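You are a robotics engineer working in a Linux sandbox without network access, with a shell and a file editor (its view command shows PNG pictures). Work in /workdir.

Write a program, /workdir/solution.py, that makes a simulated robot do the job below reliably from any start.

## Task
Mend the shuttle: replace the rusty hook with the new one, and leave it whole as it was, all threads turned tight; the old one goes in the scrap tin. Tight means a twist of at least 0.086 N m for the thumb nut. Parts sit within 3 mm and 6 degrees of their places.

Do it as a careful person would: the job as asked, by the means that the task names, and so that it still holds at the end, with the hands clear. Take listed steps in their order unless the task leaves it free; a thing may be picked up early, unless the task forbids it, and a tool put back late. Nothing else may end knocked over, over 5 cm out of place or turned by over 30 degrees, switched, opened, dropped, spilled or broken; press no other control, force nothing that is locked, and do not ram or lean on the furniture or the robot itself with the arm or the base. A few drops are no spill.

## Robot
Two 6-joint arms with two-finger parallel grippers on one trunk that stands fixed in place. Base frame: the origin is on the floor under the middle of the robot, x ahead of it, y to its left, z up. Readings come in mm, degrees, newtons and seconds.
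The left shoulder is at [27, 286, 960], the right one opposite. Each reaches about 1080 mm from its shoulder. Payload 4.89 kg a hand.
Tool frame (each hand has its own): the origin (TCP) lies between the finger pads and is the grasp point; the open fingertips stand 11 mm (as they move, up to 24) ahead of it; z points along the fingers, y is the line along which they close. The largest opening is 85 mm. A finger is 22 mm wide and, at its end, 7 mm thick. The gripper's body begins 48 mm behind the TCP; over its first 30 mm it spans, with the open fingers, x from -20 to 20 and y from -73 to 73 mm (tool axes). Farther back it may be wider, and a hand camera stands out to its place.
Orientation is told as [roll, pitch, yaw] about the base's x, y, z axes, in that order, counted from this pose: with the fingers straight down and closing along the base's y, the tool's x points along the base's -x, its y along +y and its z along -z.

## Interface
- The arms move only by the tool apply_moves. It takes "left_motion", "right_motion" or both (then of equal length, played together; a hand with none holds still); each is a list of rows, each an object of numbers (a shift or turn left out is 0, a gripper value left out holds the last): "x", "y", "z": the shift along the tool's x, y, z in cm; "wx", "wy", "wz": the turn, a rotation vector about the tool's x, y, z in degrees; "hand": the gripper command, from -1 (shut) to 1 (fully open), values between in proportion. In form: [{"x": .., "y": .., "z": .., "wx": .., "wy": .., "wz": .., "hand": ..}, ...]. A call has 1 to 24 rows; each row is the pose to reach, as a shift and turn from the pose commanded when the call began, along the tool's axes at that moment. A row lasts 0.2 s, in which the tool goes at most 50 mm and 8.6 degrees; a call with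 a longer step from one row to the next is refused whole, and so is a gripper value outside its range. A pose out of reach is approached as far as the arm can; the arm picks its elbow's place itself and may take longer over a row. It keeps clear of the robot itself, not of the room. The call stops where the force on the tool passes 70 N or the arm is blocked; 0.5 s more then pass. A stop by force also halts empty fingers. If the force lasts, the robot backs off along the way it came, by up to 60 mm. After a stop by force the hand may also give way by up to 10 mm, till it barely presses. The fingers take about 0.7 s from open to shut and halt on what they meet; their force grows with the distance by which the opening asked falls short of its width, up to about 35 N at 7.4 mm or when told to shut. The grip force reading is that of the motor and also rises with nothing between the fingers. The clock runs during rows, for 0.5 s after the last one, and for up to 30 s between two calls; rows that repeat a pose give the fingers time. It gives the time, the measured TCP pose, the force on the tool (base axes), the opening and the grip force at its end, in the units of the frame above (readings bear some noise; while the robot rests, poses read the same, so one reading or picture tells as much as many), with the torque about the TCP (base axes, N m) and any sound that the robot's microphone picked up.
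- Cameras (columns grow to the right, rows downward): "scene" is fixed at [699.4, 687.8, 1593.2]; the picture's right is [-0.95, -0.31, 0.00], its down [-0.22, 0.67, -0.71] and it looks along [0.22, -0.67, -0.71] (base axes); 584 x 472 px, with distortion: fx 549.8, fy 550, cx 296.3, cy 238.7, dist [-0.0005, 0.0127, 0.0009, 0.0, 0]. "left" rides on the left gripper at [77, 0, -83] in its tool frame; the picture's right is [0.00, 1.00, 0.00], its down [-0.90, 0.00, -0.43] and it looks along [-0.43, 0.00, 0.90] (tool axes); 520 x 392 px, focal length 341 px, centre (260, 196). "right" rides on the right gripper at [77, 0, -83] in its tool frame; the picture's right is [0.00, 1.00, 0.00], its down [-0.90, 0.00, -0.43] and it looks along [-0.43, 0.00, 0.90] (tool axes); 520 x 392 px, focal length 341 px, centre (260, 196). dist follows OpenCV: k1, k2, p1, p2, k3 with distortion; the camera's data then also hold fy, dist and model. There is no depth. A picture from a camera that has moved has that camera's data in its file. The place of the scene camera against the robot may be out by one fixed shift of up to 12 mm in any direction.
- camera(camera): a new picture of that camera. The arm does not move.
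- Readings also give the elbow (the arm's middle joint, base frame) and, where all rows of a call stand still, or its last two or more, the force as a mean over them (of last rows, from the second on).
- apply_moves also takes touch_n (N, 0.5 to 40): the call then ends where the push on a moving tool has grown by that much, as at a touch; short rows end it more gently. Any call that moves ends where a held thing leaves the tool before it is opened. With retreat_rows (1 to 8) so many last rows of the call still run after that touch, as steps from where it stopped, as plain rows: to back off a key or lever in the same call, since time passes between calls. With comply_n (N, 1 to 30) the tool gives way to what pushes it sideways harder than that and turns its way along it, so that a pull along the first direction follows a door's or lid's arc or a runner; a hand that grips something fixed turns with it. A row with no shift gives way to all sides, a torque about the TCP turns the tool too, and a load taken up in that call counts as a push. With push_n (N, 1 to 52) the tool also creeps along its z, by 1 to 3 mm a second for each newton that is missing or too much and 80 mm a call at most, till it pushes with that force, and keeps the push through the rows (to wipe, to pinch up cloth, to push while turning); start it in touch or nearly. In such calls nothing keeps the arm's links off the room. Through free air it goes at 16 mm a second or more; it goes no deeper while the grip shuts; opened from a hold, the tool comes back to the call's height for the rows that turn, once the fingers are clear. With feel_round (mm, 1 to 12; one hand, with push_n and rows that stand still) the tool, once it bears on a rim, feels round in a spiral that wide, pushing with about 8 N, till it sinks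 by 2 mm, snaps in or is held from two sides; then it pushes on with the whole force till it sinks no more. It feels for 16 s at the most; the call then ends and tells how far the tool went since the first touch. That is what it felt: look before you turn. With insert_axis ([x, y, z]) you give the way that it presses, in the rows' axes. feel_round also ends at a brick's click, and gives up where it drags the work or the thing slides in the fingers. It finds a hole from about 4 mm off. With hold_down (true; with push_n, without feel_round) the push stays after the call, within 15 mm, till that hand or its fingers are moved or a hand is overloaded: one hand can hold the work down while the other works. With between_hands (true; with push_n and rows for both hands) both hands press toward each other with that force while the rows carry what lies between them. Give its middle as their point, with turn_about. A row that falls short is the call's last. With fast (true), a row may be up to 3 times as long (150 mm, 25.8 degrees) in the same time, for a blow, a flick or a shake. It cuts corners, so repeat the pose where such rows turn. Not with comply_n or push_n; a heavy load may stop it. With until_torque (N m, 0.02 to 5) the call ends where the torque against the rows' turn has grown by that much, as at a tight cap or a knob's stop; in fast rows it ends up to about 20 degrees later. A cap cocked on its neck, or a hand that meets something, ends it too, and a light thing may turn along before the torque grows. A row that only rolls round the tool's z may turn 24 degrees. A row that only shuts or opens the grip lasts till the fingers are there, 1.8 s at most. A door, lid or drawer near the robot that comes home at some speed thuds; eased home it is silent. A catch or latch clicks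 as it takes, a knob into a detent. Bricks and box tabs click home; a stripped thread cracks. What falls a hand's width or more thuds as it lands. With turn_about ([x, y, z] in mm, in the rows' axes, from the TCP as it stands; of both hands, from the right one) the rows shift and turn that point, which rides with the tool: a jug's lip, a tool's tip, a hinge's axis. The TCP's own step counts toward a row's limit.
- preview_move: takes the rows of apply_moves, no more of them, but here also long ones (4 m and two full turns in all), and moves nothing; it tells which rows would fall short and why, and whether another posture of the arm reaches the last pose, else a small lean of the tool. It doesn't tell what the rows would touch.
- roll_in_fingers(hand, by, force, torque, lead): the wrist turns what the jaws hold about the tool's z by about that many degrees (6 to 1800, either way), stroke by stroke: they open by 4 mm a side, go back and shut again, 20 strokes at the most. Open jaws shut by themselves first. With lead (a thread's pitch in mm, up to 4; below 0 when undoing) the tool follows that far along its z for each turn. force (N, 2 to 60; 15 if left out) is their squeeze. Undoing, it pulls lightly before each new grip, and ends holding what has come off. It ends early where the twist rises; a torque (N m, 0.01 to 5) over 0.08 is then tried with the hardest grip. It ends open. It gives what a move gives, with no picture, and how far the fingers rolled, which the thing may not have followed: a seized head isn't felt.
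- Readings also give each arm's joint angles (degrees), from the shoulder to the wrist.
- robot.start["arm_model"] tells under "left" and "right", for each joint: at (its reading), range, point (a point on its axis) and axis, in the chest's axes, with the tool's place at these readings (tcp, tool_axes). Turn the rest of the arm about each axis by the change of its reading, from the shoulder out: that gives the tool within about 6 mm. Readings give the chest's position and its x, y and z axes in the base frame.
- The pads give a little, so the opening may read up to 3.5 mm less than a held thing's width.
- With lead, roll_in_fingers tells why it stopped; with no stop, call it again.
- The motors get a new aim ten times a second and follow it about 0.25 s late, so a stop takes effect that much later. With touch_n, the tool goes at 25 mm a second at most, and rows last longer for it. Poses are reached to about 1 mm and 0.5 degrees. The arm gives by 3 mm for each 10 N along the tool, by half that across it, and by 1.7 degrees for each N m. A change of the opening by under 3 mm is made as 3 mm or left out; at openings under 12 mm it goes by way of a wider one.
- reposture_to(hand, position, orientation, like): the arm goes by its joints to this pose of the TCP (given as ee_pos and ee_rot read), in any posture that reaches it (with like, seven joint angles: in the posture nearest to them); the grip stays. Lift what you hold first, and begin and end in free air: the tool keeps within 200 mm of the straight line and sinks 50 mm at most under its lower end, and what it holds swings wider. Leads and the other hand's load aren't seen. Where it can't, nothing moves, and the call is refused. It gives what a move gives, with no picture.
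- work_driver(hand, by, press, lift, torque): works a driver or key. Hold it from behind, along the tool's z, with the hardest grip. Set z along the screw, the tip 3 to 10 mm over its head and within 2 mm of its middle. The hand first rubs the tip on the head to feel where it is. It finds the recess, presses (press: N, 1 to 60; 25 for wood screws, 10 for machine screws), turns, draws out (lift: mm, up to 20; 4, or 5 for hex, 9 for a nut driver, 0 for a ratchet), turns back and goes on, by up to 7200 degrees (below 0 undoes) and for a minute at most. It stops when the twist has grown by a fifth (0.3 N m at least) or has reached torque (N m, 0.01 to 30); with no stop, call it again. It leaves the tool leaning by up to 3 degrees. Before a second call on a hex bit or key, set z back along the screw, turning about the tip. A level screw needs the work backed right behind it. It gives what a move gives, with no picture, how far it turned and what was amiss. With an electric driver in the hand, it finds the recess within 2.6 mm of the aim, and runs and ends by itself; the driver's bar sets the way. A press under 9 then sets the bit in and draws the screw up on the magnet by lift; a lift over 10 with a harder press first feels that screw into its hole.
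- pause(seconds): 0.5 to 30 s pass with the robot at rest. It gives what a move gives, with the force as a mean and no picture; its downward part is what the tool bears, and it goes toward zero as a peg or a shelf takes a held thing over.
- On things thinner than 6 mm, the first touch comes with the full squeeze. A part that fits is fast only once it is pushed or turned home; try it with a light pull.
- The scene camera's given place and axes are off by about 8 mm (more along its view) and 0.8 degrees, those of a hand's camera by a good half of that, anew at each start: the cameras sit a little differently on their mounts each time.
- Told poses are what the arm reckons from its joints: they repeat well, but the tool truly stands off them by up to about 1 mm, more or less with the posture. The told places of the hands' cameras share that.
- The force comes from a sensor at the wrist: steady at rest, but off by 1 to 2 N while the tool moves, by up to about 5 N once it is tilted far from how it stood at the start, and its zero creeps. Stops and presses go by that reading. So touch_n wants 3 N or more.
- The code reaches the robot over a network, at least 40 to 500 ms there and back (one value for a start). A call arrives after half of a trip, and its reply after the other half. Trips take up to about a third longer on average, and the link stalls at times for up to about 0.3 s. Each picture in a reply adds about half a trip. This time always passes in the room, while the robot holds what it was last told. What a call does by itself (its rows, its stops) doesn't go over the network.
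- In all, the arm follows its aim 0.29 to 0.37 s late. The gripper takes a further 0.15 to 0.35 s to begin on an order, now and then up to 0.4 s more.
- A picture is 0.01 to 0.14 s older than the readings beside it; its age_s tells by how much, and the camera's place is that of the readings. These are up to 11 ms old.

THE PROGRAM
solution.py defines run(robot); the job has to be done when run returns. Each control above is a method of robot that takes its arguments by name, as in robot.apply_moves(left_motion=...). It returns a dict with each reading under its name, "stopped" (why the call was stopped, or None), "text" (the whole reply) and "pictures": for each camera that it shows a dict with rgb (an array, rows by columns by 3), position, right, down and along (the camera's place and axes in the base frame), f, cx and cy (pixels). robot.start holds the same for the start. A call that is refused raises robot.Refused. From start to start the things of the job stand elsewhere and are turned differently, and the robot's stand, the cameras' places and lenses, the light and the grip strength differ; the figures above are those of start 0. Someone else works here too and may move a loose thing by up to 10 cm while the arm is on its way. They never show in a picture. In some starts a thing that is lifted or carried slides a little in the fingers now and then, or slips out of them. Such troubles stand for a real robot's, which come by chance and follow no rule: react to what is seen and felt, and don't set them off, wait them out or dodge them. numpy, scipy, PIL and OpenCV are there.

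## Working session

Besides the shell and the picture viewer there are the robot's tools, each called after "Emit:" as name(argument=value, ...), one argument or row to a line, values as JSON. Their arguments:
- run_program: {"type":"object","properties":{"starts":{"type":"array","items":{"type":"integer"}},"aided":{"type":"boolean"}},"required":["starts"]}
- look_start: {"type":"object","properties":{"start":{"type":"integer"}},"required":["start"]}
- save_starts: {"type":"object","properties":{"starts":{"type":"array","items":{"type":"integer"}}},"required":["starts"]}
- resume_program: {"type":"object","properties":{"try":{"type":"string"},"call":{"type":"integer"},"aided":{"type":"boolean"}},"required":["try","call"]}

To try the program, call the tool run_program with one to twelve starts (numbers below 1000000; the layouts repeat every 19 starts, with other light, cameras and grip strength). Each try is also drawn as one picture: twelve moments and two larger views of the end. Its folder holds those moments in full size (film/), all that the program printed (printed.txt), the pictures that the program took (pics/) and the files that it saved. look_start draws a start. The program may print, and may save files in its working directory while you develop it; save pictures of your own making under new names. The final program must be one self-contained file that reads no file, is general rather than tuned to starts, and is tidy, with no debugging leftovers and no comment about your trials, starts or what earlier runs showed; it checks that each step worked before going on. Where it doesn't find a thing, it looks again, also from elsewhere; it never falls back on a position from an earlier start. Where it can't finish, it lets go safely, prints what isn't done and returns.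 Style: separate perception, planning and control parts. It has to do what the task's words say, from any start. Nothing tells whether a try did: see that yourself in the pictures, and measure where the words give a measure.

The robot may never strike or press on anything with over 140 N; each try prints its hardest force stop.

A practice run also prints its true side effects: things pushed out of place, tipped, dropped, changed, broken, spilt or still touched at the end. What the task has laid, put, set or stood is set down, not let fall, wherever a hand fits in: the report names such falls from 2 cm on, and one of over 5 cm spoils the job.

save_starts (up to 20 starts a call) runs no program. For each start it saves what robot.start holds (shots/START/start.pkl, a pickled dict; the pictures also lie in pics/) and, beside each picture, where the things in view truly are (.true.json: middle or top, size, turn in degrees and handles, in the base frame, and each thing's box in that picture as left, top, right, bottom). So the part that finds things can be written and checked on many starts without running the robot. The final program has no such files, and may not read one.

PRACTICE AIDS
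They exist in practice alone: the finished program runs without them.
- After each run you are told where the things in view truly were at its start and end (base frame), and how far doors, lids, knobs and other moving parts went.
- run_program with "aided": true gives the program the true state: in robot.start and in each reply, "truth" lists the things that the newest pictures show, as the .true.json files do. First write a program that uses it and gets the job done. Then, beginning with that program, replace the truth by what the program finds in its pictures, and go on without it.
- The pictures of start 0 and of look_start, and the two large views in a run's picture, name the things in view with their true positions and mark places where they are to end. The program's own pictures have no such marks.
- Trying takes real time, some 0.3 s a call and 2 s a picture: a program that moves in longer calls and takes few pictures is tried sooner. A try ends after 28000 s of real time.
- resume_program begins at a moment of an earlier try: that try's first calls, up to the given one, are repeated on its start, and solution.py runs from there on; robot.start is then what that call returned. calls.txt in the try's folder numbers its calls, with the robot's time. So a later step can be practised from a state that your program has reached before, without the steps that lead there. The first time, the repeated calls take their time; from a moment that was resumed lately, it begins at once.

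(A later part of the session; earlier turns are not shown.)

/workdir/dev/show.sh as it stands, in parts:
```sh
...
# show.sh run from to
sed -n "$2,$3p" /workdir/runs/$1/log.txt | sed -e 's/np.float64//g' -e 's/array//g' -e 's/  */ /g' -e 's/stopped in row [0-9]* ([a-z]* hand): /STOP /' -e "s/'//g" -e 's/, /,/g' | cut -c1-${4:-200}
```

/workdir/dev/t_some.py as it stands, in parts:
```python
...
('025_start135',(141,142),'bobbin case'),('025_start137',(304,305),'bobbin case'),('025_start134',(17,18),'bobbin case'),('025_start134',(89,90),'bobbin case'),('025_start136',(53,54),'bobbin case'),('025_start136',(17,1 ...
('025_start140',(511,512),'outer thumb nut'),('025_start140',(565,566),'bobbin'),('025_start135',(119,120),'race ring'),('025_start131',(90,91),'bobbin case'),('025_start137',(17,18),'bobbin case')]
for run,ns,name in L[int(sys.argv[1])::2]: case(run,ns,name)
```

```bash
cd /workdir; f(){ grep -v '^      c[0-9]\|^    v[0-9]' runs/028_start$1/log.txt | sed -n "/== $2/,\$p" | grep -v "track_machine\|sink to\|leads" | sed -e 's/array//g' -e 's/np.float64//g' -e 's/  */ /g' -e 's/outer thumb nut//' | cut -c1-165; }; f 145 "outer thumb nut in_seat"; echo; f 156 "outer thumb nut in_seat"
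```

```text
==  in_seat
 plan_grasp  ('right', ([592. , 0.4, 764.1]), ([-0., -0., 90.]), 29.8) (0.5s)
 confirm  [591.9 0.7 745.1] y22.4 t0 sc 0.83 | true [592.0, 0.0, 746.0] y23 t0 (0.0s)
!! Mishap ("it isn't between the fingers",)
 locate  [591.5 31.5 746.4] y22.6 t2 0.77 (0.5s)
 locate inner thumb nut [604.4 0.2 748.7] y88.9 t90 0.77 (0.5s)
 plan_grasp  ('right', ([591.3, 30.7, 765.2]), ([-1., -2., 90.]), 29.8) (0.4s)
 confirm  [591.6 31.4 746.4] y22.6 t2 sc 0.80 | true [592.0, 32.0, 746.0] y157 t180 (0.0s)
 measure_hold  [ 0.2 -0. 19. ] -> [ 0.2 -0.1 19.1] world [745. -11.3 870.5] y-0.6 t0 | true [745.0, -11.0, 870.0] y135 t178 (0.0s)
!! Mishap ('it slides past its thread, so it is upside down',)
 measure_hold  [ 0.2 -0.1 19.1] -> [ 0.1 -0.1 19.1] world [591.6 -38.6 772.8] y179.9 t180 | true [592.0, -38.0, 773.0] y135 t178 (0.0s)
 confirm  [592. -38.7 745.6] y179.7 t180 sc 0.80 | true [593.0, -39.0, 746.0] y135 t180 (0.0s)
 plan_grasp  ('right', ([587.7, -48.9, 764. ]), ([ -0., 54., -113.]), 29.8) (0.3s)
 confirm  [591.8 -38.6 745.6] y179.7 t180 sc 0.81 | true [593.0, -39.0, 746.0] y135 t180 (0.0s)
 measure_hold  [-8.4 0. 19.4] -> [-8.2 -0. 19.6] world [591.3 31.4 783.1] y-176.1 t108 | true [592.0, 32.0, 784.0] y115 t108 (0.0s)
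 confirm  [597.4 37.6 748.6] y-1.8 t90 sc 0.53 | true [598.0, 38.0, 748.0] y92 t90 (0.1s)
 plan_grasp  ('right', ([597.7, 26.6, 768.7]), ([ -0., -15., 92.]), 29.8) (1.1s)
 confirm  [597.7 36.5 748.6] y-164.6 t90 sc 0.61 | true [598.0, 38.0, 748.0] y92 t90 (0.1s)
 measure_hold  [-5.4 0. 22.5] -> [-5.2 0. 22.6] world [592. -39. 803.] y-0.7 t20 | true [592.0, -39.0, 802.0] y23 t20 (0.0s)
 confirm  [591.6 -37.1 745.1] y-0.3 t0 sc 0.81 | true [592.0, -37.0, 746.0] y22 t0 (0.0s)
 plan_grasp  ('right', ([591.6, -37.1, 764.1]), ([ 0., 0., 67.]), 29.8) (0.4s)
 confirm  [591.5 -36.2 745.1] y-0.3 t0 sc 0.78 | true [592.0, -37.0, 746.0] y22 t0 (0.0s)
!! Mishap ("it isn't between the fingers",)
 locate  [704. 77.5 745.7] y179.7 t180 0.81 (0.6s)
 plan_grasp  ('right', ([705.1, 80.1, 766.2]), ([ 0., 8., 67.]), 29.8) (8.5s)
 confirm  [704. 77.6 745.7] y179.7 t180 sc 0.79 | true [705.0, 78.0, 746.0] y-4 t0 (0.0s)
 measure_hold  [-0.3 0. 21. ] -> [ 0.1 0.1 21.3] world [591.6 -38.5 796.5] y179.6 t180 | true [592.0, -39.0, 797.0] y0 t1 (0.0s)
 confirm  [591.7 -39.4 745.6] y179.7 t180 sc 0.80 | true [592.0, -39.0, 746.0] y0 t0 (0.0s)
 plan_grasp  ('right', ([587.4, -49.6, 764. ]), ([ 0., 54., -113.]), 29.8) (0.8s)
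 confirm  [591.8 -39.2 745.6] y179.7 t180 sc 0.82 | true [592.0, -39.0, 746.0] y0 t0 (0.0s)
 measure_hold  [-8.5 0. 19.4] -> [-8.5 0.1 19.4] world [591.4 -39.2 774.1] y179.8 t180 | true [592.0, -39.0, 775.0] y0 t0 (0.0s)
 confirm  [591.9 -39.1 745.6] y179.7 t180 sc 0.80 | true [592.0, -39.0, 746.0] y0 t0 (0.0s)
 plan_grasp  ('right', ([587.6, -49.3, 764. ]), ([ -0., 54., -113.]), 29.8) (1.9s)
 confirm  [591.9 -39. 745.6] y179.7 t180 sc 0.80 | true [592.0, -39.0, 746.0] y0 t0 (0.0s)
 measure_hold  [-8.9 0. 19.7] -> [-9.3 0. 19.4] world [591.4 30.4 784.2] y-176.2 t108 | true [592.0, 31.0, 785.0] y4 t70 (0.0s)
 measure_hold  [-9.3 0. 19.4] -> [-9.3 0.1 19.4] world [592.3 -38.7 779.3] y179.8 t180 | true [593.0, -38.0, 780.0] y0 t2 (0.0s)
 confirm  [591.5 -38.2 745.6] y179.7 t180 sc 0.81 | true [592.0, -38.0, 746.0] y-1 t0 (0.0s)
 plan_grasp  ('right', ([587.2, -48.4, 764. ]), ([ -0., 54., -113.]), 29.8) (1.6s)
 confirm  [591.5 -38.2 745.6] y179.7 t180 sc 0.80 | true [592.0, -38.0, 746.0] y-1 t0 (0.0s)
 measure_hold  [-9. 0. 19.1] -> [-8.8 0. 19.3] world [591. -38.2 773.5] y179.8 t180 | true [592.0, -38.0, 774.0] y0 t0 (0.0s)
 confirm  [591.6 -38.8 745.6] y179.7 t180 sc 0.79 | true [592.0, -39.0, 746.0] y0 t0 (0.0s)
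 plan_grasp  ('right', ([587.3, -49. , 764. ]), ([ -0., 54., -113.]), 29.8) (5.3s)
 confirm  [591.6 -38.8 745.6] y179.7 t180 sc 0.80 | true [592.0, -39.0, 746.0] y0 t0 (0.0s)
 measure_hold  [-9.4 -0. 19.4] -> [-9.2 -0. 19.6] world [591.7 -39.3 773.1] y179.9 t180 | true [592.0, -39.0, 774.0] y0 t0 (0.0s)
 measure_hold  [-9.2 -0. 19.6] -> [-9.3 -0.1 19.6] world [592.7 31.3 784.8] y-176.6 t109 | true [593.0, 32.0, 785.0] y3 t71 (0.0s)
 confirm  [597.1 36.9 748.6] y-0.2 t90 sc 0.54 | true [598.0, 37.0, 748.0] y92 t90 (0.1s)
 plan_grasp  ('right', ([597.5, 26. , 768.7]), ([ -0., -15., 92.]), 29.8) (3.3s)
 confirm  [597.2 35.9 748.6] y0.9 t90 sc 0.66 | true [598.0, 37.0, 748.0] y92 t90 (0.1s)
 measure_hold  [-5.1 0. 22. ] -> [-4.9 -0. 22.2] world [592.4 -39.3 805.2] y0.3 t20 | true [593.0, -39.0, 804.0] y157 t159 (0.0s)
 confirm  [591.6 -37.1 745.1] y-0.3 t0 sc 0.79 | true [592.0, -36.0, 746.0] y158 t180 (0.0s)
 plan_grasp  ('right', ([591.6, -37.1, 764.1]), ([ 0., 0., 112.]), 23.8) (1.2s)
 confirm  [591.1 -36.3 745.1] y-0.3 t0 sc 0.61 | true [592.0, -36.0, 746.0] y158 t180 (0.0s)
 measure_hold  [-0.1 0. 18.8] -> [-0.3 0.1 18.6] world [744.9 -11.7 871.2] y-45.5 t0 | true [745.0, -12.0, 872.0] y149 t180 (0.0s)
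!! Mishap ('it slides past its thread, so it is upside down',)
!! Failure ("the  couldn't be put in its place",)
>> LOST  the outer thumb nut couldn't be put in its place
 measure_hold  [-0.3 0.1 18.6] -> [-0.2 0.2 18.7] world [591.4 -38.6 773.8] y179.6 t180 | true [592.0, -39.0, 775.0] y-166 t180 (0.0s)
 confirm  [592.8 -39. 745.6] y179.7 t180 sc 0.65 | true [593.0, -39.0, 746.0] y-166 t180 (0.0s)
END
>> REAL 1927

==  in_seat
 plan_grasp  ('right', ([ 692.8, -109.3, 764.1]), ([ 0., -0., 90.]), 29.8) (0.4s)
 confirm  [ 692.5 -109.2 745.1] y67.4 t0 sc 0.84 | true [692.0, -110.0, 746.0] y-177 t0 (0.0s)
>> DROP  at [ 0. 39. 132.]
!! Mishap ("it isn't between the fingers",)
 locate  [828.9 -15.4 748.6] y-101.7 t90 0.68 (0.3s)
>> LANDED  (([-17., 133., 8.]), 90) found True [828.9 -15.4 748.6] y-101.3 t90 views 97 99
 plan_grasp  ('right', ([818.2, -13.2, 768.6]), ([ -0., -15., -11.]), 29.8) (2.0s)
 confirm  [829.4 -15.5 748.6] y-101.2 t90 sc 0.70 | true [829.0, -16.0, 748.0] y-11 t90 (0.1s)
 measure_hold  [-5.4 0. 21.4] -> [-4.9 0.1 21.9] world [ 692.4 -109.7 783.8] y-0.1 t160 | true [692.0, -109.0, 784.0] y156 t160 (0.0s)
 confirm  [ 692.7 -107.8 745.1] y-0.2 t0 sc 0.73 | true [693.0, -107.0, 746.0] y157 t180 (0.0s)
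 plan_grasp  ('right', ([ 692.7, -107.8, 764.1]), ([ 0., 0., 67.]), 29.8) (0.5s)
 confirm  [ 694.1 -106.5 745.1] y-0.2 t0 sc 0.78 | true [693.0, -107.0, 746.0] y157 t180 (0.0s)
 measure_hold  [ 0.4 0. 18.7] -> [ 0.6 0. 18.8] world [ 845.7 -112.2 871.2] y-0.2 t0 | true [845.0, -113.0, 872.0] y158 t180 (0.0s)
!! Mishap ('it slides past its thread, so it is upside down',)
 measure_hold  [ 0.6 0. 18.8] -> [ 0.7 0.1 18.9] world [ 692.5 -108.5 773.5] y179.8 t180 | true [692.0, -109.0, 774.0] y158 t180 (0.0s)
 confirm  [ 692.8 -109.4 745.6] y179.8 t180 sc 0.82 | true [693.0, -110.0, 746.0] y158 t180 (0.0s)
 plan_grasp  ('right', ([ 692.8, -109.4, 764.9]), ([ -0., -0., 112.]), 29.8) (4.8s)
 confirm  None sc None | true [693.0, -110.0, 746.0] y158 t180 (0.0s)
 locate  [ 692.8 -109.2 745.6] y-0.2 t180 0.81 (0.6s)
 plan_grasp  ('right', ([688.6, -98.9, 764. ]), ([ -0., 54., 112.]), 29.8) (0.3s)
 confirm  [ 692.8 -109.6 745.6] y-0.2 t180 sc 0.76 | true [693.0, -110.0, 746.0] y158 t180 (0.0s)
 measure_hold  [-8.8 0. 19.9] -> [-8.9 0.1 19.9] world [692.4 -98.8 783.7] y-4.3 t108 | true [692.0, -100.0, 784.0] y121 t108 (0.0s)
 confirm  [ 704.4 -102.8 748.6] y174.0 t90 sc 0.69 | true [704.0, -103.0, 748.0] y86 t90 (0.1s)
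 plan_grasp  ('right', ([705.2, -92.5, 765.7]), ([ 0., 54., 86.]), 29.8) (0.7s)
 confirm  [ 704.2 -102.8 748.6] y-3.3 t90 sc 0.57 | true [704.0, -103.0, 748.0] y86 t90 (0.1s)
 measure_hold  [-7.9 0. 18.6] -> [-8. -0.1 18.5] world [ 692.4 -110.4 837.8] y179.9 t20 | true [692.0, -110.0, 838.0] y111 t20 (0.0s)
 confirm  [ 692.8 -110.7 745.1] y179.8 t0 sc 0.86 | true [693.0, -112.0, 746.0] y112 t0 (0.0s)
 plan_grasp  ('right', ([ 692.8, -110.7, 764.1]), ([ -0., -0., 112.]), 29.8) (0.5s)
 confirm  None sc None | true [693.0, -112.0, 746.0] y112 t0 (0.0s)
 locate  [ 692.9 -111.7 745.6] y-0.2 t180 0.82 (0.5s)
 plan_grasp  ('right', ([ 688.7, -101.4, 764. ]), ([ -0., 54., 112.]), 29.8) (0.4s)
 confirm  [ 692.9 -112. 745.6] y-0.2 t180 sc 0.76 | true [693.0, -112.0, 746.0] y112 t0 (0.0s)
 measure_hold  [-8.6 0. 20.1] -> [-8.5 0.1 20.2] world [692.1 -99.3 783.3] y-3.5 t108 | true [692.0, -101.0, 784.0] y90 t72 (0.0s)
 confirm  [ 697.8 -103.7 748.6] y170.0 t90 sc 0.70 | true [698.0, -104.0, 748.0] y84 t90 (0.1s)
 plan_grasp  ('right', ([699.1, -92.9, 768.6]), ([ -0., -15., -97.]), 29.8) (1.9s)
 confirm  [ 697.9 -103.1 748.6] y173.1 t90 sc 0.58 | true [698.0, -104.0, 748.0] y84 t90 (0.1s)
 measure_hold  [-4.5 -0. 22. ] -> [-4.7 -0.1 21.8] world [ 692.4 -108.9 838.1] y-0.3 t20 | true [692.0, -109.0, 838.0] y-70 t160 (0.0s)
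 confirm  [ 691.9 -109. 745.1] y-0.2 t0 sc 0.76 | true [692.0, -108.0, 746.0] y-68 t180 (0.1s)
 plan_grasp  ('right', ([ 691.9, -109. , 764.1]), ([ 0., 0., 112.]), 29.8) (0.6s)
 confirm  None sc None | true [692.0, -108.0, 746.0] y-68 t180 (0.0s)
 locate  [ 692.5 -108.3 745.6] y179.8 t180 0.81 (0.5s)
 plan_grasp  ('right', ([ 692.5, -108.3, 764.9]), ([ -0., -0., 112.]), 29.8) (5.2s)
 confirm  None sc None | true [692.0, -108.0, 746.0] y-68 t180 (0.0s)
 measure_hold  [ 0.6 0. 18.9] -> None world None | true [692.0, -108.0, 774.0] y-68 t180 (0.0s)
 confirm  None sc None (0.0s)
!! Mishap ("it doesn't stand where it was put",)
 locate  [ 692.6 -108.1 745.6] y-0.2 t180 0.80 (0.7s)
 plan_grasp  ('right', ([688.4, -97.8, 764. ]), ([ -0., 54., 112.]), 29.8) (1.4s)
 confirm  [ 692.6 -108.2 745.6] y-0.2 t180 sc 0.77 (0.0s)
 measure_hold  [-8. -0. 19.3] -> [-8.2 0.1 19.2] world [692. -98.3 783.4] y-4.0 t109 | true [692.0, -99.0, 784.0] y-90 t109 (0.0s)
 measure_hold  [-8.2 0.1 19.2] -> [-8.1 -0. 19.2] world [ 693.6 -109.8 780. ] y-0.4 t180 | true [693.0, -110.0, 780.0] y-69 t180 (0.0s)
 confirm  [ 692.6 -109.2 745.6] y-0.2 t180 sc 0.78 | true [692.0, -109.0, 746.0] y-69 t180 (0.0s)
 plan_grasp  ('right', ([688.4, -98.9, 764. ]), ([ -0., 54., 112.]), 29.8) (1.7s)
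 confirm  [ 692.6 -109.2 745.6] y-0.2 t180 sc 0.77 | true [692.0, -109.0, 746.0] y-69 t180 (0.0s)
 measure_hold  [-8.4 0. 19.7] -> [-8.7 0.2 19.5] world [691.9 -98.8 783.4] y-4.4 t108 | true [692.0, -100.0, 784.0] y-91 t108 (0.0s)
 confirm  [ 697.3 -104. 748.6] y172.7 t90 sc 0.69 | true [697.0, -104.0, 748.0] y-96 t90 (0.1s)
 plan_grasp  ('right', ([698.5, -93.1, 768.6]), ([ 0., 15., 84.]), 29.8) (1.1s)
 confirm  [ 697.5 -104. 748.6] y178.8 t90 sc 0.56 | true [697.0, -104.0, 748.0] y-96 t90 (0.1s)
!! Failure ("the  couldn't be put in its place",)
>> LOST  the outer thumb nut couldn't be put in its place
 measure_hold  [ 5.9 -0. 21.8] -> None world None | true [693.0, -109.0, 782.0] y-69 t30 (0.0s)
 confirm  [ 692. -110.9 745.1] y179.8 t0 sc 0.81 | true [692.0, -113.0, 746.0] y-67 t0 (0.0s)
END
>> REAL 3159
```

```bash
cd /workdir; wc -l src/*.py; cat src/a_geometry.py src/b_shapes.py
```

```text
  263 src/a_geometry.py
  182 src/b_shapes.py
  240 src/c_perception.py
  296 src/d_bench.py
  352 src/e_planning.py
  555 src/f_control.py
 1888 total
"""Replace the rusty hook in a sewing machine's shuttle.

The shuttle is taken apart (cover, bobbin case, bobbin, two thumb nuts, race
ring), the old hook goes into the scrap tin, and the shuttle is rebuilt round
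the new hook.  The file has five parts: geometry, the shapes of the things,
perception, planning and control.  Lengths are in mm, angles in degrees.
"""
import contextlib
import functools
import itertools
import re
from dataclasses import dataclass, field, replace

import cv2
import numpy as np
from scipy.ndimage import gaussian_filter1d, uniform_filter1d
from scipy.spatial.transform import Rotation

# =============================================================================
# Geometry
# =============================================================================
UP = np.array([0.0, 0.0, 1.0])


def turn(x=0.0, y=0.0, z=0.0):
    """The rotation about the fixed x, y and z axes, in that order."""
    return Rotation.from_euler("xyz", [x, y, z], degrees=True).as_matrix()


def wrap(angle, period=360.0):
    return (angle + period / 2) % period - period / 2


def unit(vectors):
    return vectors / (np.linalg.norm(vectors, axis=-1, keepdims=True) + 1e-12)


def grid(*axes):
    """All combinations of the values on the axes, one a row."""
    return np.stack(np.meshgrid(*axes, indexing="ij"), -1).reshape(-1, len(axes)).astype(float)


def span(half, step):
    """Evenly spaced values from -half to half that include 0."""
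    count = int(round(half / step))
    return np.arange(-count, count + 1) * float(step)


class Pose:
    """A rigid placement.  Calling it carries points into the outer frame."""

    def __init__(self, p=(0, 0, 0), R=np.eye(3)):
        self.p = np.array(p, float)
        self.R = np.array(R, float)

    def __call__(self, points):
        return np.asarray(points, float) @ self.R.T + self.p

    def __mul__(self, other):
        return Pose(self(other.p), self.R @ other.R)

    def inverse(self):
        return Pose(-self.p @ self.R, self.R.T)

    def shifted(self, offset):
        return Pose(self.p + offset, self.R)

    def turned(self, yaw):
        return Pose(self.p, turn(z=yaw) @ self.R)

    @property
    def yaw(self):
        return np.degrees(np.arctan2(-self.R[0, 1], self.R[1, 1]))

    @property
    def tilt(self):
        return np.degrees(np.arccos(np.clip(self.R[2, 2], -1, 1)))

    def gap(self, other):
        """The distance and the angle to another pose."""
        return np.linalg.norm(self.p - other.p), np.degrees(Rotation.from_matrix(self.R.T @ other.R).magnitude())


class Prism:
    """A convex outline (anticlockwise) drawn out from one height to another."""

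    def __init__(self, outline, bottom, top, rounding=0.0):
        self.outline, self.top, self.rounding = np.array(outline, float), top, rounding
        along = unit(np.roll(self.outline, -1, 0) - self.outline)
        sides = np.c_[along[:, 1], -along[:, 0], np.zeros(len(along))]
        self.normals = np.vstack([sides, UP, -UP])
        self.offsets = np.r_[(sides[:, :2] * self.outline).sum(1), top, -bottom]
        self.corners = np.vstack([np.c_[self.outline, np.full(len(along), z)] for z in (bottom, top)])

    def hides(self, points, eye, skin):
        """Which points the prism, less a skin all round, hides from the eye."""
        depth = self.offsets - skin - 0.3 * self.rounding - points @ self.normals.T
        rate = (eye - points) @ self.normals.T
        reach = depth / np.where(np.abs(rate) < 1e-9, 1e-9, rate)
        enter = np.where(rate <= -1e-9, reach, 0).max(1, initial=0)
        leave = np.where(rate > -1e-9, reach, 1).min(1, initial=1)
        return enter < leave

    def faces(self, step):
        """Points all over the top and the bottom."""
        points = self.surface(step)
        inside = (points @ self.normals.T - self.offsets).max(1) < 1e-6
        return np.vstack([points[inside], self.corners])

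    def surface(self, step):
        """Points all over the prism, taken as its bounding box."""
        low, high = self.corners.min(0), self.corners.max(0)
        points = grid(*[np.linspace(a, b, int(np.ceil((b - a) / step)) + 1) for a, b in zip(low, high)])
        return points[((points == low) | (points == high)).any(1)]


def block(x, y, z, rounding=0.0):
    (x0, x1), (y0, y1) = sorted(x), sorted(y)
    return Prism([(x0, y0), (x1, y0), (x1, y1), (x0, y1)], *z, rounding)


def envelope(points):
    """The upright prism round some points."""
    outline = cv2.convexHull(np.round(points[:, :2] * 4).astype(np.int32))[:, 0] / 4
    return Prism(outline, points[:, 2].min(), points[:, 2].max())


def around(radius, count, z=0.0, y=0.0, phase=0.0):
    """Points on a level circle."""
    angle = np.arange(count) * 2 * np.pi / count + phase
    return np.c_[radius * np.cos(angle), y + radius * np.sin(angle), np.full(count, z)]


class Shape:
    """What a thing looks like: its solids, its edges and its coloured spots."""

    def __init__(self, skin=0.3):
        self.solids, self.circles, self.rims, self.rods, self.cups = [], [], [], [], []
        self.spots, self.skin = {}, skin

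    def circle(self, radius, z, y=0.0):
        self.circles.append((radius, z, y))
        return self

    def line(self, start, end, radius=0.0):
        """A straight edge; with a radius, the two flanks of a round rod."""
        self.rods.append((np.array(start, float), np.array(end, float), radius))
        return self

    def loop(self, x, y, z, radius=0.0):
        """A level rectangle of straight edges."""
        corners = [(x[0], y[0], z), (x[1], y[0], z), (x[1], y[1], z), (x[0], y[1], z)]
        for start, end in zip(corners, corners[1:] + corners[:1]):
            self.line(start, end, radius)
        return self

    def solid(self, prism):
        self.solids.append(prism)
        return self

    def cylinder(self, radius, z, y=0.0, bevel=0.0):
        self.solid(Prism(around(radius, 24, y=y)[:, :2], *z))
        self.circle(radius, z[0], y).circle(radius - bevel, z[1], y)
        if bevel:
            self.rims.append((radius, z[1] - bevel / 2, y))     # shows where the bevelled top faces away
        return self.line((0, y, z[0]), (0, y, z[1]), radius)

    def cup(self, radius, z):
        """A round hollow that is open below."""
        self.cups.append((radius, *z))
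        return self.circle(radius, z[0])

    def box(self, x, y, z, rounding=0.0):
        self.solid(block(x, y, z, rounding))
        x, y, z = [(a + rounding, b - rounding) for a, b in (x, y, z)]
        for corner in itertools.product(x, y):
            self.line((*corner, z[0]), (*corner, z[1]), rounding)
        return self.loop(x, y, z[0], rounding).loop(x, y, z[1], rounding)

    def paint(self, material, *points):
        """Spots on the surface, each with a second point 1 mm over it."""
        points = np.vstack(points)
        outside = np.array([(points @ solid.normals.T - solid.offsets).max(1) for solid in self.solids])
        solids = [self.solids[index] for index in np.abs(outside).argmin(0)]
        normals = [solid.normals[np.argmax(solid.normals @ p - solid.offsets)] for p, solid in zip(points, solids)]
        self.spots[material] = np.stack([points, points + normals], 1)
        return self

    @property
    def corners(self):
        return np.vstack([solid.corners for solid in self.solids])

    def hides(self, points, eye):
        hidden = np.zeros(len(points), bool)
        for solid in self.solids:
            hidden |= solid.hides(points, eye, self.skin)
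        return hidden

    def edges(self, eye, step):
        """Short pieces (two points each) along the edges that face the eye."""
        def circle(radius, z, y=0.0):
            count = max(10, int(2 * np.pi * radius / step))
            return np.stack([around(radius, count, z, y), around(radius, count, z, y, 0.01)], 1)

        pieces = [circle(*entry) for entry in self.circles + [rim for rim in self.rims if eye[2] < rim[1]]]
        for start, end, radius in self.rods:
            count = max(2, int(np.linalg.norm(end - start) / step))
            points = start + (end - start) * np.linspace(0, 1, count + 2)[1:-1, None]
            way = unit(end - start)
            flank = radius * unit(np.cross(way, eye - start))
            for side in (flank, -flank) if radius else (flank,):
                pieces.append(np.stack([points + side, points + side + 0.1 * way], 1))
        pieces = np.concatenate(pieces)
        pieces = pieces[~self.hides(pieces[:, 0], eye)]
        for radius, mouth, roof in (cup for cup in self.cups if eye[2] < cup[1]):
            deep = circle(radius, roof)
            sight = deep[:, 0] + (eye - deep[:, 0]) * (roof - mouth) / (roof - eye[2])
            pieces = np.concatenate([pieces, deep[np.hypot(*sight[:, :2].T) < radius - 1]])
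        return pieces


class Group:
    """Several (shape, pose) pairs that are seen as one shape."""

    def __init__(self, members):
        self.members, self.spots = members, {}
        for shape, pose in members:
            for material, points in shape.spots.items():
                self.spots[material] = np.vstack([self.spots.get(material, np.zeros((0, 2, 3))), pose(points)])

    def hides(self, points, eye):
        hidden = np.zeros(len(points), bool)
        for shape, pose in self.members:
            back = pose.inverse()
            hidden[~hidden] = shape.hides(back(points[~hidden]), back(eye))
        return hidden

    def edges(self, eye, step):
        pieces = np.concatenate([pose(shape.edges(pose.inverse()(eye), step)) for shape, pose in self.members])
        return pieces[~self.hides(pieces[:, 0], eye)]


class Terrain:
    """How high things stand over each place on a table."""

    def __init__(self, level, prisms):
        self.level, self.prisms = level, prisms

    def height(self, points, margin=0.0):
        """The top of whatever comes within the margin of each point, seen from above."""
        flat, height = points[:, :2], np.full(len(points), self.level)
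        low, high = flat.min(0) - margin, flat.max(0) + margin
        for prism in self.prisms:
            if (prism.outline.max(0) > low).all() and (prism.outline.min(0) < high).all():
                near = (flat @ prism.normals[:-2, :2].T - prism.offsets[:-2]).max(1) < margin
                height[near] = np.maximum(height[near], prism.top)
        return height

    def overlap(self, points, margin=0.0):
        """How far the points have to rise to be over everything."""
        return (self.height(points, margin) - points[:, 2]).max()


# =============================================================================
# The shapes of the things
# =============================================================================
@dataclass
class Face:
    """A way in which a part can lie, and how it is gripped then."""

    R: np.ndarray       # the part's turn from upright
    width: float        # between the flats by which it is gripped
    flats: list         # the yaws of the tool that meet them
    depth: float        # how far down from its top the fingertips go
    basin: float        # how far it may be tipped and yet settle this way
    offsets: tuple = (0,)   # of the flats from its middle, along the tool's x


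@dataclass
class Kind:
    """A sort of loose part.  Its frame lies in its middle, with z up its axis."""

    shape: Shape
    faces: list                 # the upright one first
    symmetry: float = 0.0       # the turn after which it looks the same; 0 if round
    reversible: bool = False    # whether either end may be up
    drum: bool = False          # whether it can roll on its side

    def points(self):
        """Points on its top and bottom."""
        return np.vstack([solid.faces(4.0) for solid in self.shape.solids])

    @property
    def width(self):
        return self.faces[0].width

    @property
    def height(self):
        return 2 * self.under(UPRIGHT)

    def under(self, R):
        """How far it reaches below its middle when it is turned like that."""
        return -(self.shape.corners @ R[2]).min()

    def alike(self, pose):
        """The pose, and the same with the other end up if that comes to the same."""
        return [pose, pose * Pose(R=turn(y=180))] if self.reversible else [pose]


UPRIGHT, ON_SIDE, ON_FLANK, INVERTED = turn(), turn(x=90), turn(y=90), turn(x=180)


def drum_faces(width, height, flats, depth):
    """A short drum stands, or lies on its side, where it is taken across or by its ends."""
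    return [Face(UPRIGHT, width, flats, depth, 30), Face(ON_SIDE, width, (90, 270), width - 2, 15),
            Face(ON_SIDE, height, (0, 180), width - 2, 0)]


def hook_kind(material):
    shape = Shape().cylinder(20.0, (-7.5, -3.5)).cylinder(12.0, (-3.5, 7.5), bevel=0.6)
    shape.circle(2.9, 7.5).circle(2.9, -7.5)
    shape.paint(material, around(7.5, 12, 7.5), around(16, 12, -3.5), around(8, 8, -7.5), around(15, 12, -7.5))
    return Kind(shape, [Face(UPRIGHT, 22.8, range(18, 360, 36), 9.0, 30),
                        Face(INVERTED, 39.0, range(0, 360, 30), 12.0, 0)])


def ring_kind():
    shape = Shape().cylinder(25.0, (-4, 4)).box((-9, 9), (-47, 47), (-4, 4))
    shape.rods = [rod for rod in shape.rods if rod[0][1] != -rod[1][1] or not rod[0][1]]
    for z in (-4, 4):
        shape.circle(13.0, z).circle(2.9, z, -38).circle(2.9, z, 38)
        for x, side in itertools.product((-9, 9), (-1, 1)):
            shape.line((x, 24 * side, z), (x, 47 * side, z))
    ears = grid((-5.5, 5.5), (-43, -30, 30, 43), (-4, 4))
    shape.paint("black", around(19, 12, 4), around(19, 12, -4), ears)
    flats = grid((90, 270), (-33.75, -11.25, 11.25, 33.75)).sum(1)
    faces = [Face(UPRIGHT, 49.0, flats, 7.0, 20), Face(UPRIGHT, 18.0, (90, 270), 7.0, 0, (-37, 37))]
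    return Kind(shape, faces, 180, reversible=True)


def nut_kind(reversible=True):
    """A thumb nut looks alike from both ends; it counts as reversible till it misses its thread."""
    shape = Shape().cylinder(9.0, (-5.5, 6), bevel=0.95).circle(2.7, 6).circle(2.7, -6)
    shape.paint("brass", around(6, 10, 6), around(6, 10, -6), around(9, 16))
    faces = drum_faces(16.8, 12, np.arange(22.5, 360, 45), 10.5)
    inverted = [] if reversible else [replace(faces[0], R=INVERTED, basin=0)]
    return Kind(shape, faces + inverted, reversible=reversible, drum=True)


def bobbin_kind():
    shape = Shape().cylinder(10.1, (-6, 6)).circle(2.85, 6).circle(2.85, -6)
    shape.paint("steel", around(6.5, 10, 6), around(6.5, 10, -6)).paint("red", around(10, 16))
    return Kind(shape, drum_faces(18.6, 12, np.arange(22.5, 360, 45), 10.5), reversible=True, drum=True)


def case_kind():
    shape = Shape().cylinder(12.5, (-7.5, 7.5), bevel=1.0).cup(11.0, (-7.5, 6.0)).loop((-3, 3), (-9, 9), 7.8)
    shape.paint("steel", around(9.5, 12, 7.5), around(4, 4, 7.5), around(12.5, 16), around(6, 10, -7.5))
    faces = [*drum_faces(24.0, 15, range(15, 360, 30), 12.0), Face(INVERTED, 24.0, range(0, 360, 30), 13.0, 0)]
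    return Kind(shape, faces, 180, drum=True)


def cover_kind():
    shape = Shape().box((-29, 29), (-52, 52), (-20, 20), 2.0).loop((-26, 26), (-49, 49), -20)
    for y in (-12, -6, 0, 6, 12):
        shape.line((-16, y, 20), (16, y, 20))
    shape.paint("blue", grid((-22, 22), span(44, 22), (-20, 20)), grid((-29, 29), span(40, 20), (0,)),
                grid(span(20, 20), (-52, 52), (0,)))
    faces = [Face(R, 58.0, (90, 270), 30.0, basin) for R, basin in ((UPRIGHT, 30), (ON_SIDE, 10), (INVERTED, 0))]
    return Kind(shape, [*faces, Face(ON_FLANK, 40.0, (90, 270), 30.0, 0)], 180)


def tin_kind():
    shape = Shape().solid(block((-39, 39), (-51.5, 51.5), (-11, -7)))
    for side in (-1, 1):
        shape.solid(block((38.5 * side, 39.5 * side), (-52, 52), (-11, 11)))
        shape.solid(block((-39.5, 39.5), (51 * side, 52 * side), (-11, 11)))
        for x, y, z in ((41.8, 54.3, 10.5), (39.5, 52.0, -10.0)):
            shape.line((x * side, -46, z), (x * side, 46, z)).line((-34, y * side, z), (34, y * side, z))
    shape.paint("red", grid(span(30, 15), span(42, 14), (-7,)), grid((-37, 37), span(42, 14), (5,)))
    return Kind(shape, [Face(UPRIGHT, 85.0, (), 0.0, 0)], 180)


def machine_shape():
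    """The sewing machine, which lies on its side.  Its frame lies on the table
    under the shuttle's pin, with y along the free arm and x toward the head."""
    shape = Shape(skin=0.5)
    shape.box((-72, -56), (-320, 60), (0, 110), 5).box((-33, 33), (-205, 56), (26, 90), 2)
    shape.box((88, 209), (-39, 51), (2, 110), 10).box((136, 203), (-205, -25), (13, 110), 10)
    shape.box((-56, 211), (-320, -202), (0, 115), 9)
    shape.solid(block((30, 200), (-340, -245), (0, 134))).solid(block((33, 88), (-8, 12), (45, 68)))
    shape.paint("blue", grid((-64,), span(180, 20) - 130, (110,)), grid((-72,), span(180, 20) - 130, (60,)))
    return shape


def race_shape():
    """The fixed race with its pin and two studs, in the machine's frame."""
    shape = Shape().cylinder(23.5, (90, 99)).circle(20.5, 99).cylinder(2.5, (99, 120.0))
    shape.circles.remove((2.5, 99, 0.0))
    for side in (-1, 1):
        shape.solid(block((-9, 9), (20 * side, 46.5 * side), (90, 99))).cylinder(2.4, (99, 116.3), 38 * side)
        for z in (90, 99):
            shape.line((-9, 46.5 * side, z), (9, 46.5 * side, z))
            for x in (-9, 9):
                shape.line((x, 22 * side, z), (x, 46.5 * side, z))
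    return shape


def fingertip(opening):
    """How far the fingertips stand ahead of the tool point."""
    return np.interp(opening, (0, 12, 25, 38, 50, 58, 70, 85), (23.7, 23.9, 23.6, 22.6, 20.9, 19.2, 16, 11))


def pad_shape(opening):
    """The edges of the finger pads that the hand's camera sees, in the tool frame."""
    shape, tip = Shape(), fingertip(opening)
    for side in (-1, 1):
        inner, rubber, outer = side * (opening / 2 + np.array([0, 1.58, 6.63]))
        root = tip - 37.1
        shape.line((10.96, inner, tip), (-10.96, inner, tip)).line((-10.96, inner, tip), (-10.96, inner, root))
        shape.line((10.96, outer, tip - 3), (10.96, outer, root)).line((10.96, rubber, tip - 3), (10.96, rubber, root))
        shape.line((10.96, rubber, root), (10.96, outer, root))
    return shape


def finger_shape(opening):
    """The fingers with their links, in the tool frame."""
    shape, tip, half = Shape(skin=-0.5), fingertip(opening), opening / 2
    for side in (-1, 1):
        shape.solid(block((-11, 11), (side * half, side * (half + 7.5)), (tip - 38, tip)))
        shape.solid(block((-11, 11), (side * half, side * (half + 14)), (tip - 60, tip - 14)))
        shape.solid(block((-18, 18), (side * half, side * max(64, half + 31)), (-70, tip - 40)))
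    return shape


HAND_BODY = (block((-20, 20), (-66, 66), (-85, -45)), block((-55, 97), (-28, 28), (-118, -78)),
             block((-45, 45), (-45, 45), (-200, -92)))
CAMERA_MOUNT = Pose((77, 0, -83), turn(y=-25.5) @ turn(z=90))
MACHINE, RACE = machine_shape(), race_shape()
DECK = block((-50, 30), (-70, 56), (90, 135))     # the room over the free arm, round the shuttle
TIN_FLOOR = 4.0
BEAK_END, BEAK_LENGTH = 60, 131     # a hook's beak is a ribbed arc on its flange that ends at this angle
```

```bash
cd /workdir; cat src/c_perception.py
```

```text
# =============================================================================
# Perception
# =============================================================================
# A colour is log(red/green), log(blue/green) and log(brightness), each less
# that of the table's wood.  A material is a range of each, with soft ends.
WOOD = np.array([0.24, -0.43, 4.85])
MATERIALS = {
    "wood": ((-0.06, 0.06), (-0.10, 0.12), (-0.70, 0.40)),
    "steel": ((-0.27, -0.06), (0.20, 0.47), (-0.70, 0.80)),
    "black": ((-0.32, -0.14), (0.32, 0.56), (-2.50, -0.55)),
    "brass": ((-0.10, 0.40), (-1.50, -0.28), (-1.20, 0.60)),
    "rust": ((0.15, 0.38), (0.00, 0.25), (-1.50, -0.30)),
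    "red": ((0.48, 1.40), (0.15, 0.60), (-1.50, 0.10)),
    "blue": ((-0.55, -0.31), (0.44, 0.68), (-0.80, 0.60)),
    "paper": ((-0.27, -0.14), (0.26, 0.48), (0.00, 0.90)),
}
METALS = ("steel", "black", "brass")    # these take the table's colour where they mirror it
SOFTNESS = np.array([0.04, 0.06, 0.2])


def sample(image, pixels):
    """The image at fractional pixels; 0 outside it."""
    flat = np.asarray(pixels, np.float32).reshape(-1, 2)
    padded = np.zeros((len(flat) // 1024 + 1, 1024, 2), np.float32)
    padded.reshape(-1, 2)[:len(flat)] = flat
    values = cv2.remap(image, padded, None, cv2.INTER_LINEAR).reshape((-1,) + image.shape[2:])
    return values[:len(flat)].reshape(pixels.shape[:-1] + image.shape[2:])


class View:
    """One picture of a hand's camera, with the pose it was taken from."""

    def __init__(self, picture, tool, opening, mount):
        self.tool, self.camera, self.fingers = tool, tool * mount, finger_shape(opening)
        self.focal = picture["f"]
        self.centre = np.array([picture["cx"], picture["cy"]]) - 0.5
        smooth = cv2.GaussianBlur(np.asarray(picture["rgb"], np.float32), (0, 0), 0.7)
        self.size = np.array(smooth.shape[1::-1])
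        self.dx, self.dy = cv2.Sobel(smooth, -1, 1, 0) / 8, cv2.Sobel(smooth, -1, 0, 1) / 8
        xx, yy, xy = (self.dx ** 2).sum(2), (self.dy ** 2).sum(2), (self.dx * self.dy).sum(2)
        self.grain = np.dstack([xx - yy, 2 * xy]) / (xx + yy + 20)[..., None]
        self.soft_grain = cv2.GaussianBlur(self.grain, (0, 0), 1.2)
        level = np.log(smooth + 6)
        colour = np.dstack([level[..., 0] - level[..., 1], level[..., 2] - level[..., 1], level.mean(2)])
        woody = colour[(np.abs(colour - WOOD) < (0.1, 0.15, 0.5)).all(2)]
        self.colour = colour - (np.median(woody, 0) if len(woody) > 5000 else WOOD)
        self.likeness = {}

    def like(self, material):
        """How much each pixel looks like the material, from 0 to 1."""
        if material not in self.likeness:
            low, high = np.array(MATERIALS[material]).T
            beyond = (self.colour - np.clip(self.colour, low, high)) / SOFTNESS
            self.likeness[material] = np.exp(-0.5 * (beyond ** 2).sum(2)).astype(np.float32)
        return self.likeness[material]

    def project(self, points):
        seen = (points - self.camera.p) @ self.camera.R
        return self.centre + self.focal * seen[..., :2] / np.maximum(seen[..., 2:], 1.0)

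    def project_shifted(self, points, shifts):
        """The pixels of the points, a row for each shift."""
        seen, moved = (np.float32(v @ self.camera.R).T for v in (points - self.camera.p, shifts))
        x, y, z = seen[:, None] + moved[..., None]
        scale = np.float32(self.focal) / np.maximum(z, 1)
        return np.stack([x * scale + np.float32(self.centre[0]), y * scale + np.float32(self.centre[1])], -1)

    def on_level(self, pixels, z):
        """Where the rays through the pixels meet the height z."""
        rays = np.c_[(pixels - self.centre) / self.focal, np.ones(len(pixels))] @ self.camera.R.T
        return self.camera.p + rays * (z - self.camera.p[2]) / np.minimum(rays[:, 2:], -0.1)

    def mm_per_pixel(self, point):
        return max((point - self.camera.p) @ self.camera.R[:, 2], 50.0) / self.focal

    def shows(self, points, others):
        """Which points lie in the picture, behind neither fingers nor other things."""
        pixels = self.project(points)
        shown = ((pixels > 2) & (pixels < self.size - 3)).all(1)
        shown[shown] = ~Group([(self.fingers, self.tool), *others]).hides(points[shown], self.camera.p)
        return shown

    def silhouette(self, corners):
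        """Which pixels a convex body covers."""
        mask = np.zeros(self.size[::-1], np.uint8)
        return cv2.fillConvexPoly(mask, cv2.convexHull(self.project(corners).astype(np.int32)), 1) > 0

    def strange_edges(self, known):
        """How strong an edge each pixel shows that none of the known things explains, from 0 to 1."""
        strength = np.clip((self.dx ** 2 + self.dy ** 2).sum(2) / 15 ** 2, 0, 1)
        for pixel in self.project(Group(known).edges(self.camera.p, 1.0)[:, 0]).astype(int):
            cv2.circle(strength, pixel.tolist(), 3, 0, cv2.FILLED)
        return strength

    def patches(self, mark, size, count):
        """The middle pixels of the patches, size pixels wide, that stand out most in a map of marks."""
        mark = mark * ~np.any([self.silhouette(self.tool(solid.corners)) for solid in self.fingers.solids], 0)
        marked = cv2.GaussianBlur(mark, (0, 0), 0.3 * size) - cv2.GaussianBlur(mark, (0, 0), 0.9 * size)
        peaks = (marked >= cv2.dilate(marked, np.ones((int(size) + 1,) * 2))) & (marked > 0.03)
        return np.argwhere(peaks)[np.argsort(-marked[peaks])[:count], ::-1]

    def outline(self, shape, pose, others, spacing=4.0):
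        """The shape's edge pieces that this picture should show, in the shape's frame,
        and the share of them that nothing else hides."""
        pieces = shape.edges(pose.inverse()(self.camera.p), spacing * self.mm_per_pixel(pose.p))
        shown = self.shows(pose(pieces[:, 0]), others)
        return pieces[shown], shown.mean() if len(shown) else 0.0

    def spots(self, shape, pose, others):
        """The shape's coloured spots that this picture should show, by material."""
        eye, shown = pose.inverse()(self.camera.p), {}
        for material, spots in shape.spots.items():
            points, normals = spots[:, 0], spots[:, 1] - spots[:, 0]
            facing = (unit(eye - points) * normals).sum(1)
            mirrored = (2 * facing[:, None] * normals - unit(eye - points)) @ pose.R[2]
            plain = (facing > 0.3) & ((mirrored > 0.1) | (material not in METALS))
            shown[material] = points[plain & ~shape.hides(points, eye) & self.shows(pose(points), others)]
        return shown

    def trace(self, pieces):
        """The pixels of edge pieces and the directions across them."""
        ends = self.project(pieces)
        along = unit(ends[..., 1, :] - ends[..., 0, :])
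        return ends[..., 0, :], np.stack([along[..., 1], -along[..., 0]], -1)

    def snap(self, pixels, across, reach):
        """The nearest true edges across the expected ones, and their strengths."""
        steps = span(reach, 0.25)
        probes = pixels[:, None] + across[:, None] * steps[:, None]
        slope = np.linalg.norm(sample(self.dx, probes) * across[:, None, :1]
                               + sample(self.dy, probes) * across[:, None, 1:], axis=-1)
        peaks = np.zeros(slope.shape)
        peaks[:, 1:-1] = slope[:, 1:-1] * ((slope[:, 1:-1] >= slope[:, :-2]) & (slope[:, 1:-1] > slope[:, 2:]))
        best = np.argmax(np.sqrt(peaks) * np.exp(-(steps / reach) ** 2), 1)
        strength = peaks[np.arange(len(best)), best]
        weight = np.clip(slope - 0.6 * strength[:, None], 0, None) * (np.abs(steps - steps[best, None]) < 1.6)
        offset = (weight * steps).sum(1) / (weight.sum(1) + 1e-9)
        return pixels + across * offset[:, None], strength


@dataclass
class Sighting:
    """A pose and how well the pictures bear it out."""

    pose: Pose
    edges: float    # how well the expected edges show, from 0 to 1
    colour: float   # how well the colours fit, from 0 to 1
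    shown: float    # the share of the edges that nothing hides
    length: int     # the number of edge pieces that were compared

    @property
    def score(self):
        return self.edges * (0.3 + 0.7 * self.colour) * min(1.0, self.shown / 0.5)

    @property
    def evidence(self):
        """Like the score, but in favour of the pose that explains more edges."""
        return (self.score - 0.2) * np.sqrt(self.length)


def agreement(views, shape, pose, others, shifts, soft=False):
    """For the pose and each shift of it: how well edges and colours agree with
    the pictures.  Also how much of the shape they show: the share in the second
    best picture, if there are several, and the pieces in all."""
    edges, colours, shares, length = [], [np.zeros((len(shifts), 0))], [], 0
    for view in views:
        pieces, share = view.outline(shape, pose, others, 4.0 if soft else 3.0)
        across = view.trace(pose(pieces))[1]
        doubled = np.c_[across[:, 0] ** 2 - across[:, 1] ** 2, 2 * across.prod(1)]
        grain = sample(view.soft_grain if soft else view.grain, view.project_shifted(pose(pieces[:, 0]), shifts))
        edges.append(grain.reshape(len(shifts), -1) @ np.float32(doubled).ravel())
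        length += len(pieces)
        shares.append(share)
        for material, points in view.spots(shape, pose, others).items():
            colours.append(sample(view.like(material), view.project_shifted(pose(points), shifts)))
    colours = np.hstack(colours)
    colour = colours.mean(1) if colours.shape[1] else np.full(len(shifts), 0.7)
    return np.clip(sum(edges) / max(length, 1), 0, 1), colour, sorted(shares)[-2:][0], length


def rate(views, shape, pose, others, shifts=np.zeros((1, 3)), soft=False):
    """The best sighting among shifts of a pose."""
    edges, colour, shown, length = agreement(views, shape, pose, others, shifts, soft)
    best = np.argmax(edges * (0.3 + 0.7 * colour))
    return Sighting(pose.shifted(shifts[best]), edges[best], colour[best], shown, length)


def refine(sights, start, spread, axes=np.eye(3), reaches=(4.0, 2.5, 1.5, 1.5)):
    """Fit one pose to the edges in (view, shape, other things) sights.  The spread
    is how far it may stray from the start: three shifts and three turns along the axes."""
    def placed(change):
        return Pose(start.p + axes @ change[:3],
                    Rotation.from_rotvec(axes @ change[3:], degrees=True).as_matrix() @ start.R)

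    change, firmness = np.zeros(6), 1 / np.array(spread, float) ** 2
    for reach in reaches:
        pose, matches = placed(change), []
        for view, shape, others in sights:
            pieces = view.outline(shape, pose, others, 3.0)[0]
            pixels, across = view.trace(pose(pieces))
            matches.append((view, pieces[:, 0], across, *view.snap(pixels, across, reach)))
        trust = np.concatenate([np.clip(match[4] / 10, 0, 1) for match in matches])

        def misses(change):
            pose = placed(change)
            return np.concatenate([((view.project(pose(points)) - found) * across).sum(1)
                                   for view, points, across, found, _ in matches])

        for _ in range(3):
            miss = misses(change)
            slope = np.stack([(misses(change + step) - miss) * 1e3 for step in np.eye(6) * 1e-3], 1)
            weight = trust / (1 + (miss / (0.3 * reach)) ** 2)
            change -= np.linalg.solve(slope.T @ (slope * weight[:, None]) + np.diag(firmness),
                                      slope.T @ (weight * miss) + firmness * change)
    return placed(change)


def calibrate_mount(pictures):
    """Where a camera truly sits on its hand, from (picture, opening) pairs of its own fingers."""
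    sights = []
    for picture, opening in pictures:
        view = View(picture, Pose(), opening, CAMERA_MOUNT)
        view.fingers = Shape()
        sights.append((view, pad_shape(opening), []))
    shifts = grid(span(12, 1), span(12, 0.5), span(12, 1.5))
    fit = sum(agreement([view], shape, Pose(), [], shifts, soft=True)[0] for view, shape, _ in sights)
    pads = refine(sights, Pose(shifts[np.argmax(fit)]), (4, 4, 4, 0.5, 0.5, 0.5), reaches=(4, 3, 2, 1.5, 1.5))
    return pads.inverse() * CAMERA_MOUNT


def best_fit(view, shape, guesses, others, reach, spread):
    """Slide each guessed pose level within reach, and fit the best to the edges."""
    step = max(1.5 * view.mm_per_pixel(guesses[0].p), reach / 25)
    shifts = grid(span(reach, step), span(reach, step), (0,))
    rough = max((rate([view], shape, guess, others, shifts, soft=True) for guess in guesses), key=lambda s: s.score)
    if rough.score < 0.05:
        return rough
    return rate([view], shape, refine([(view, shape, others)], rough.pose, spread), others)
```

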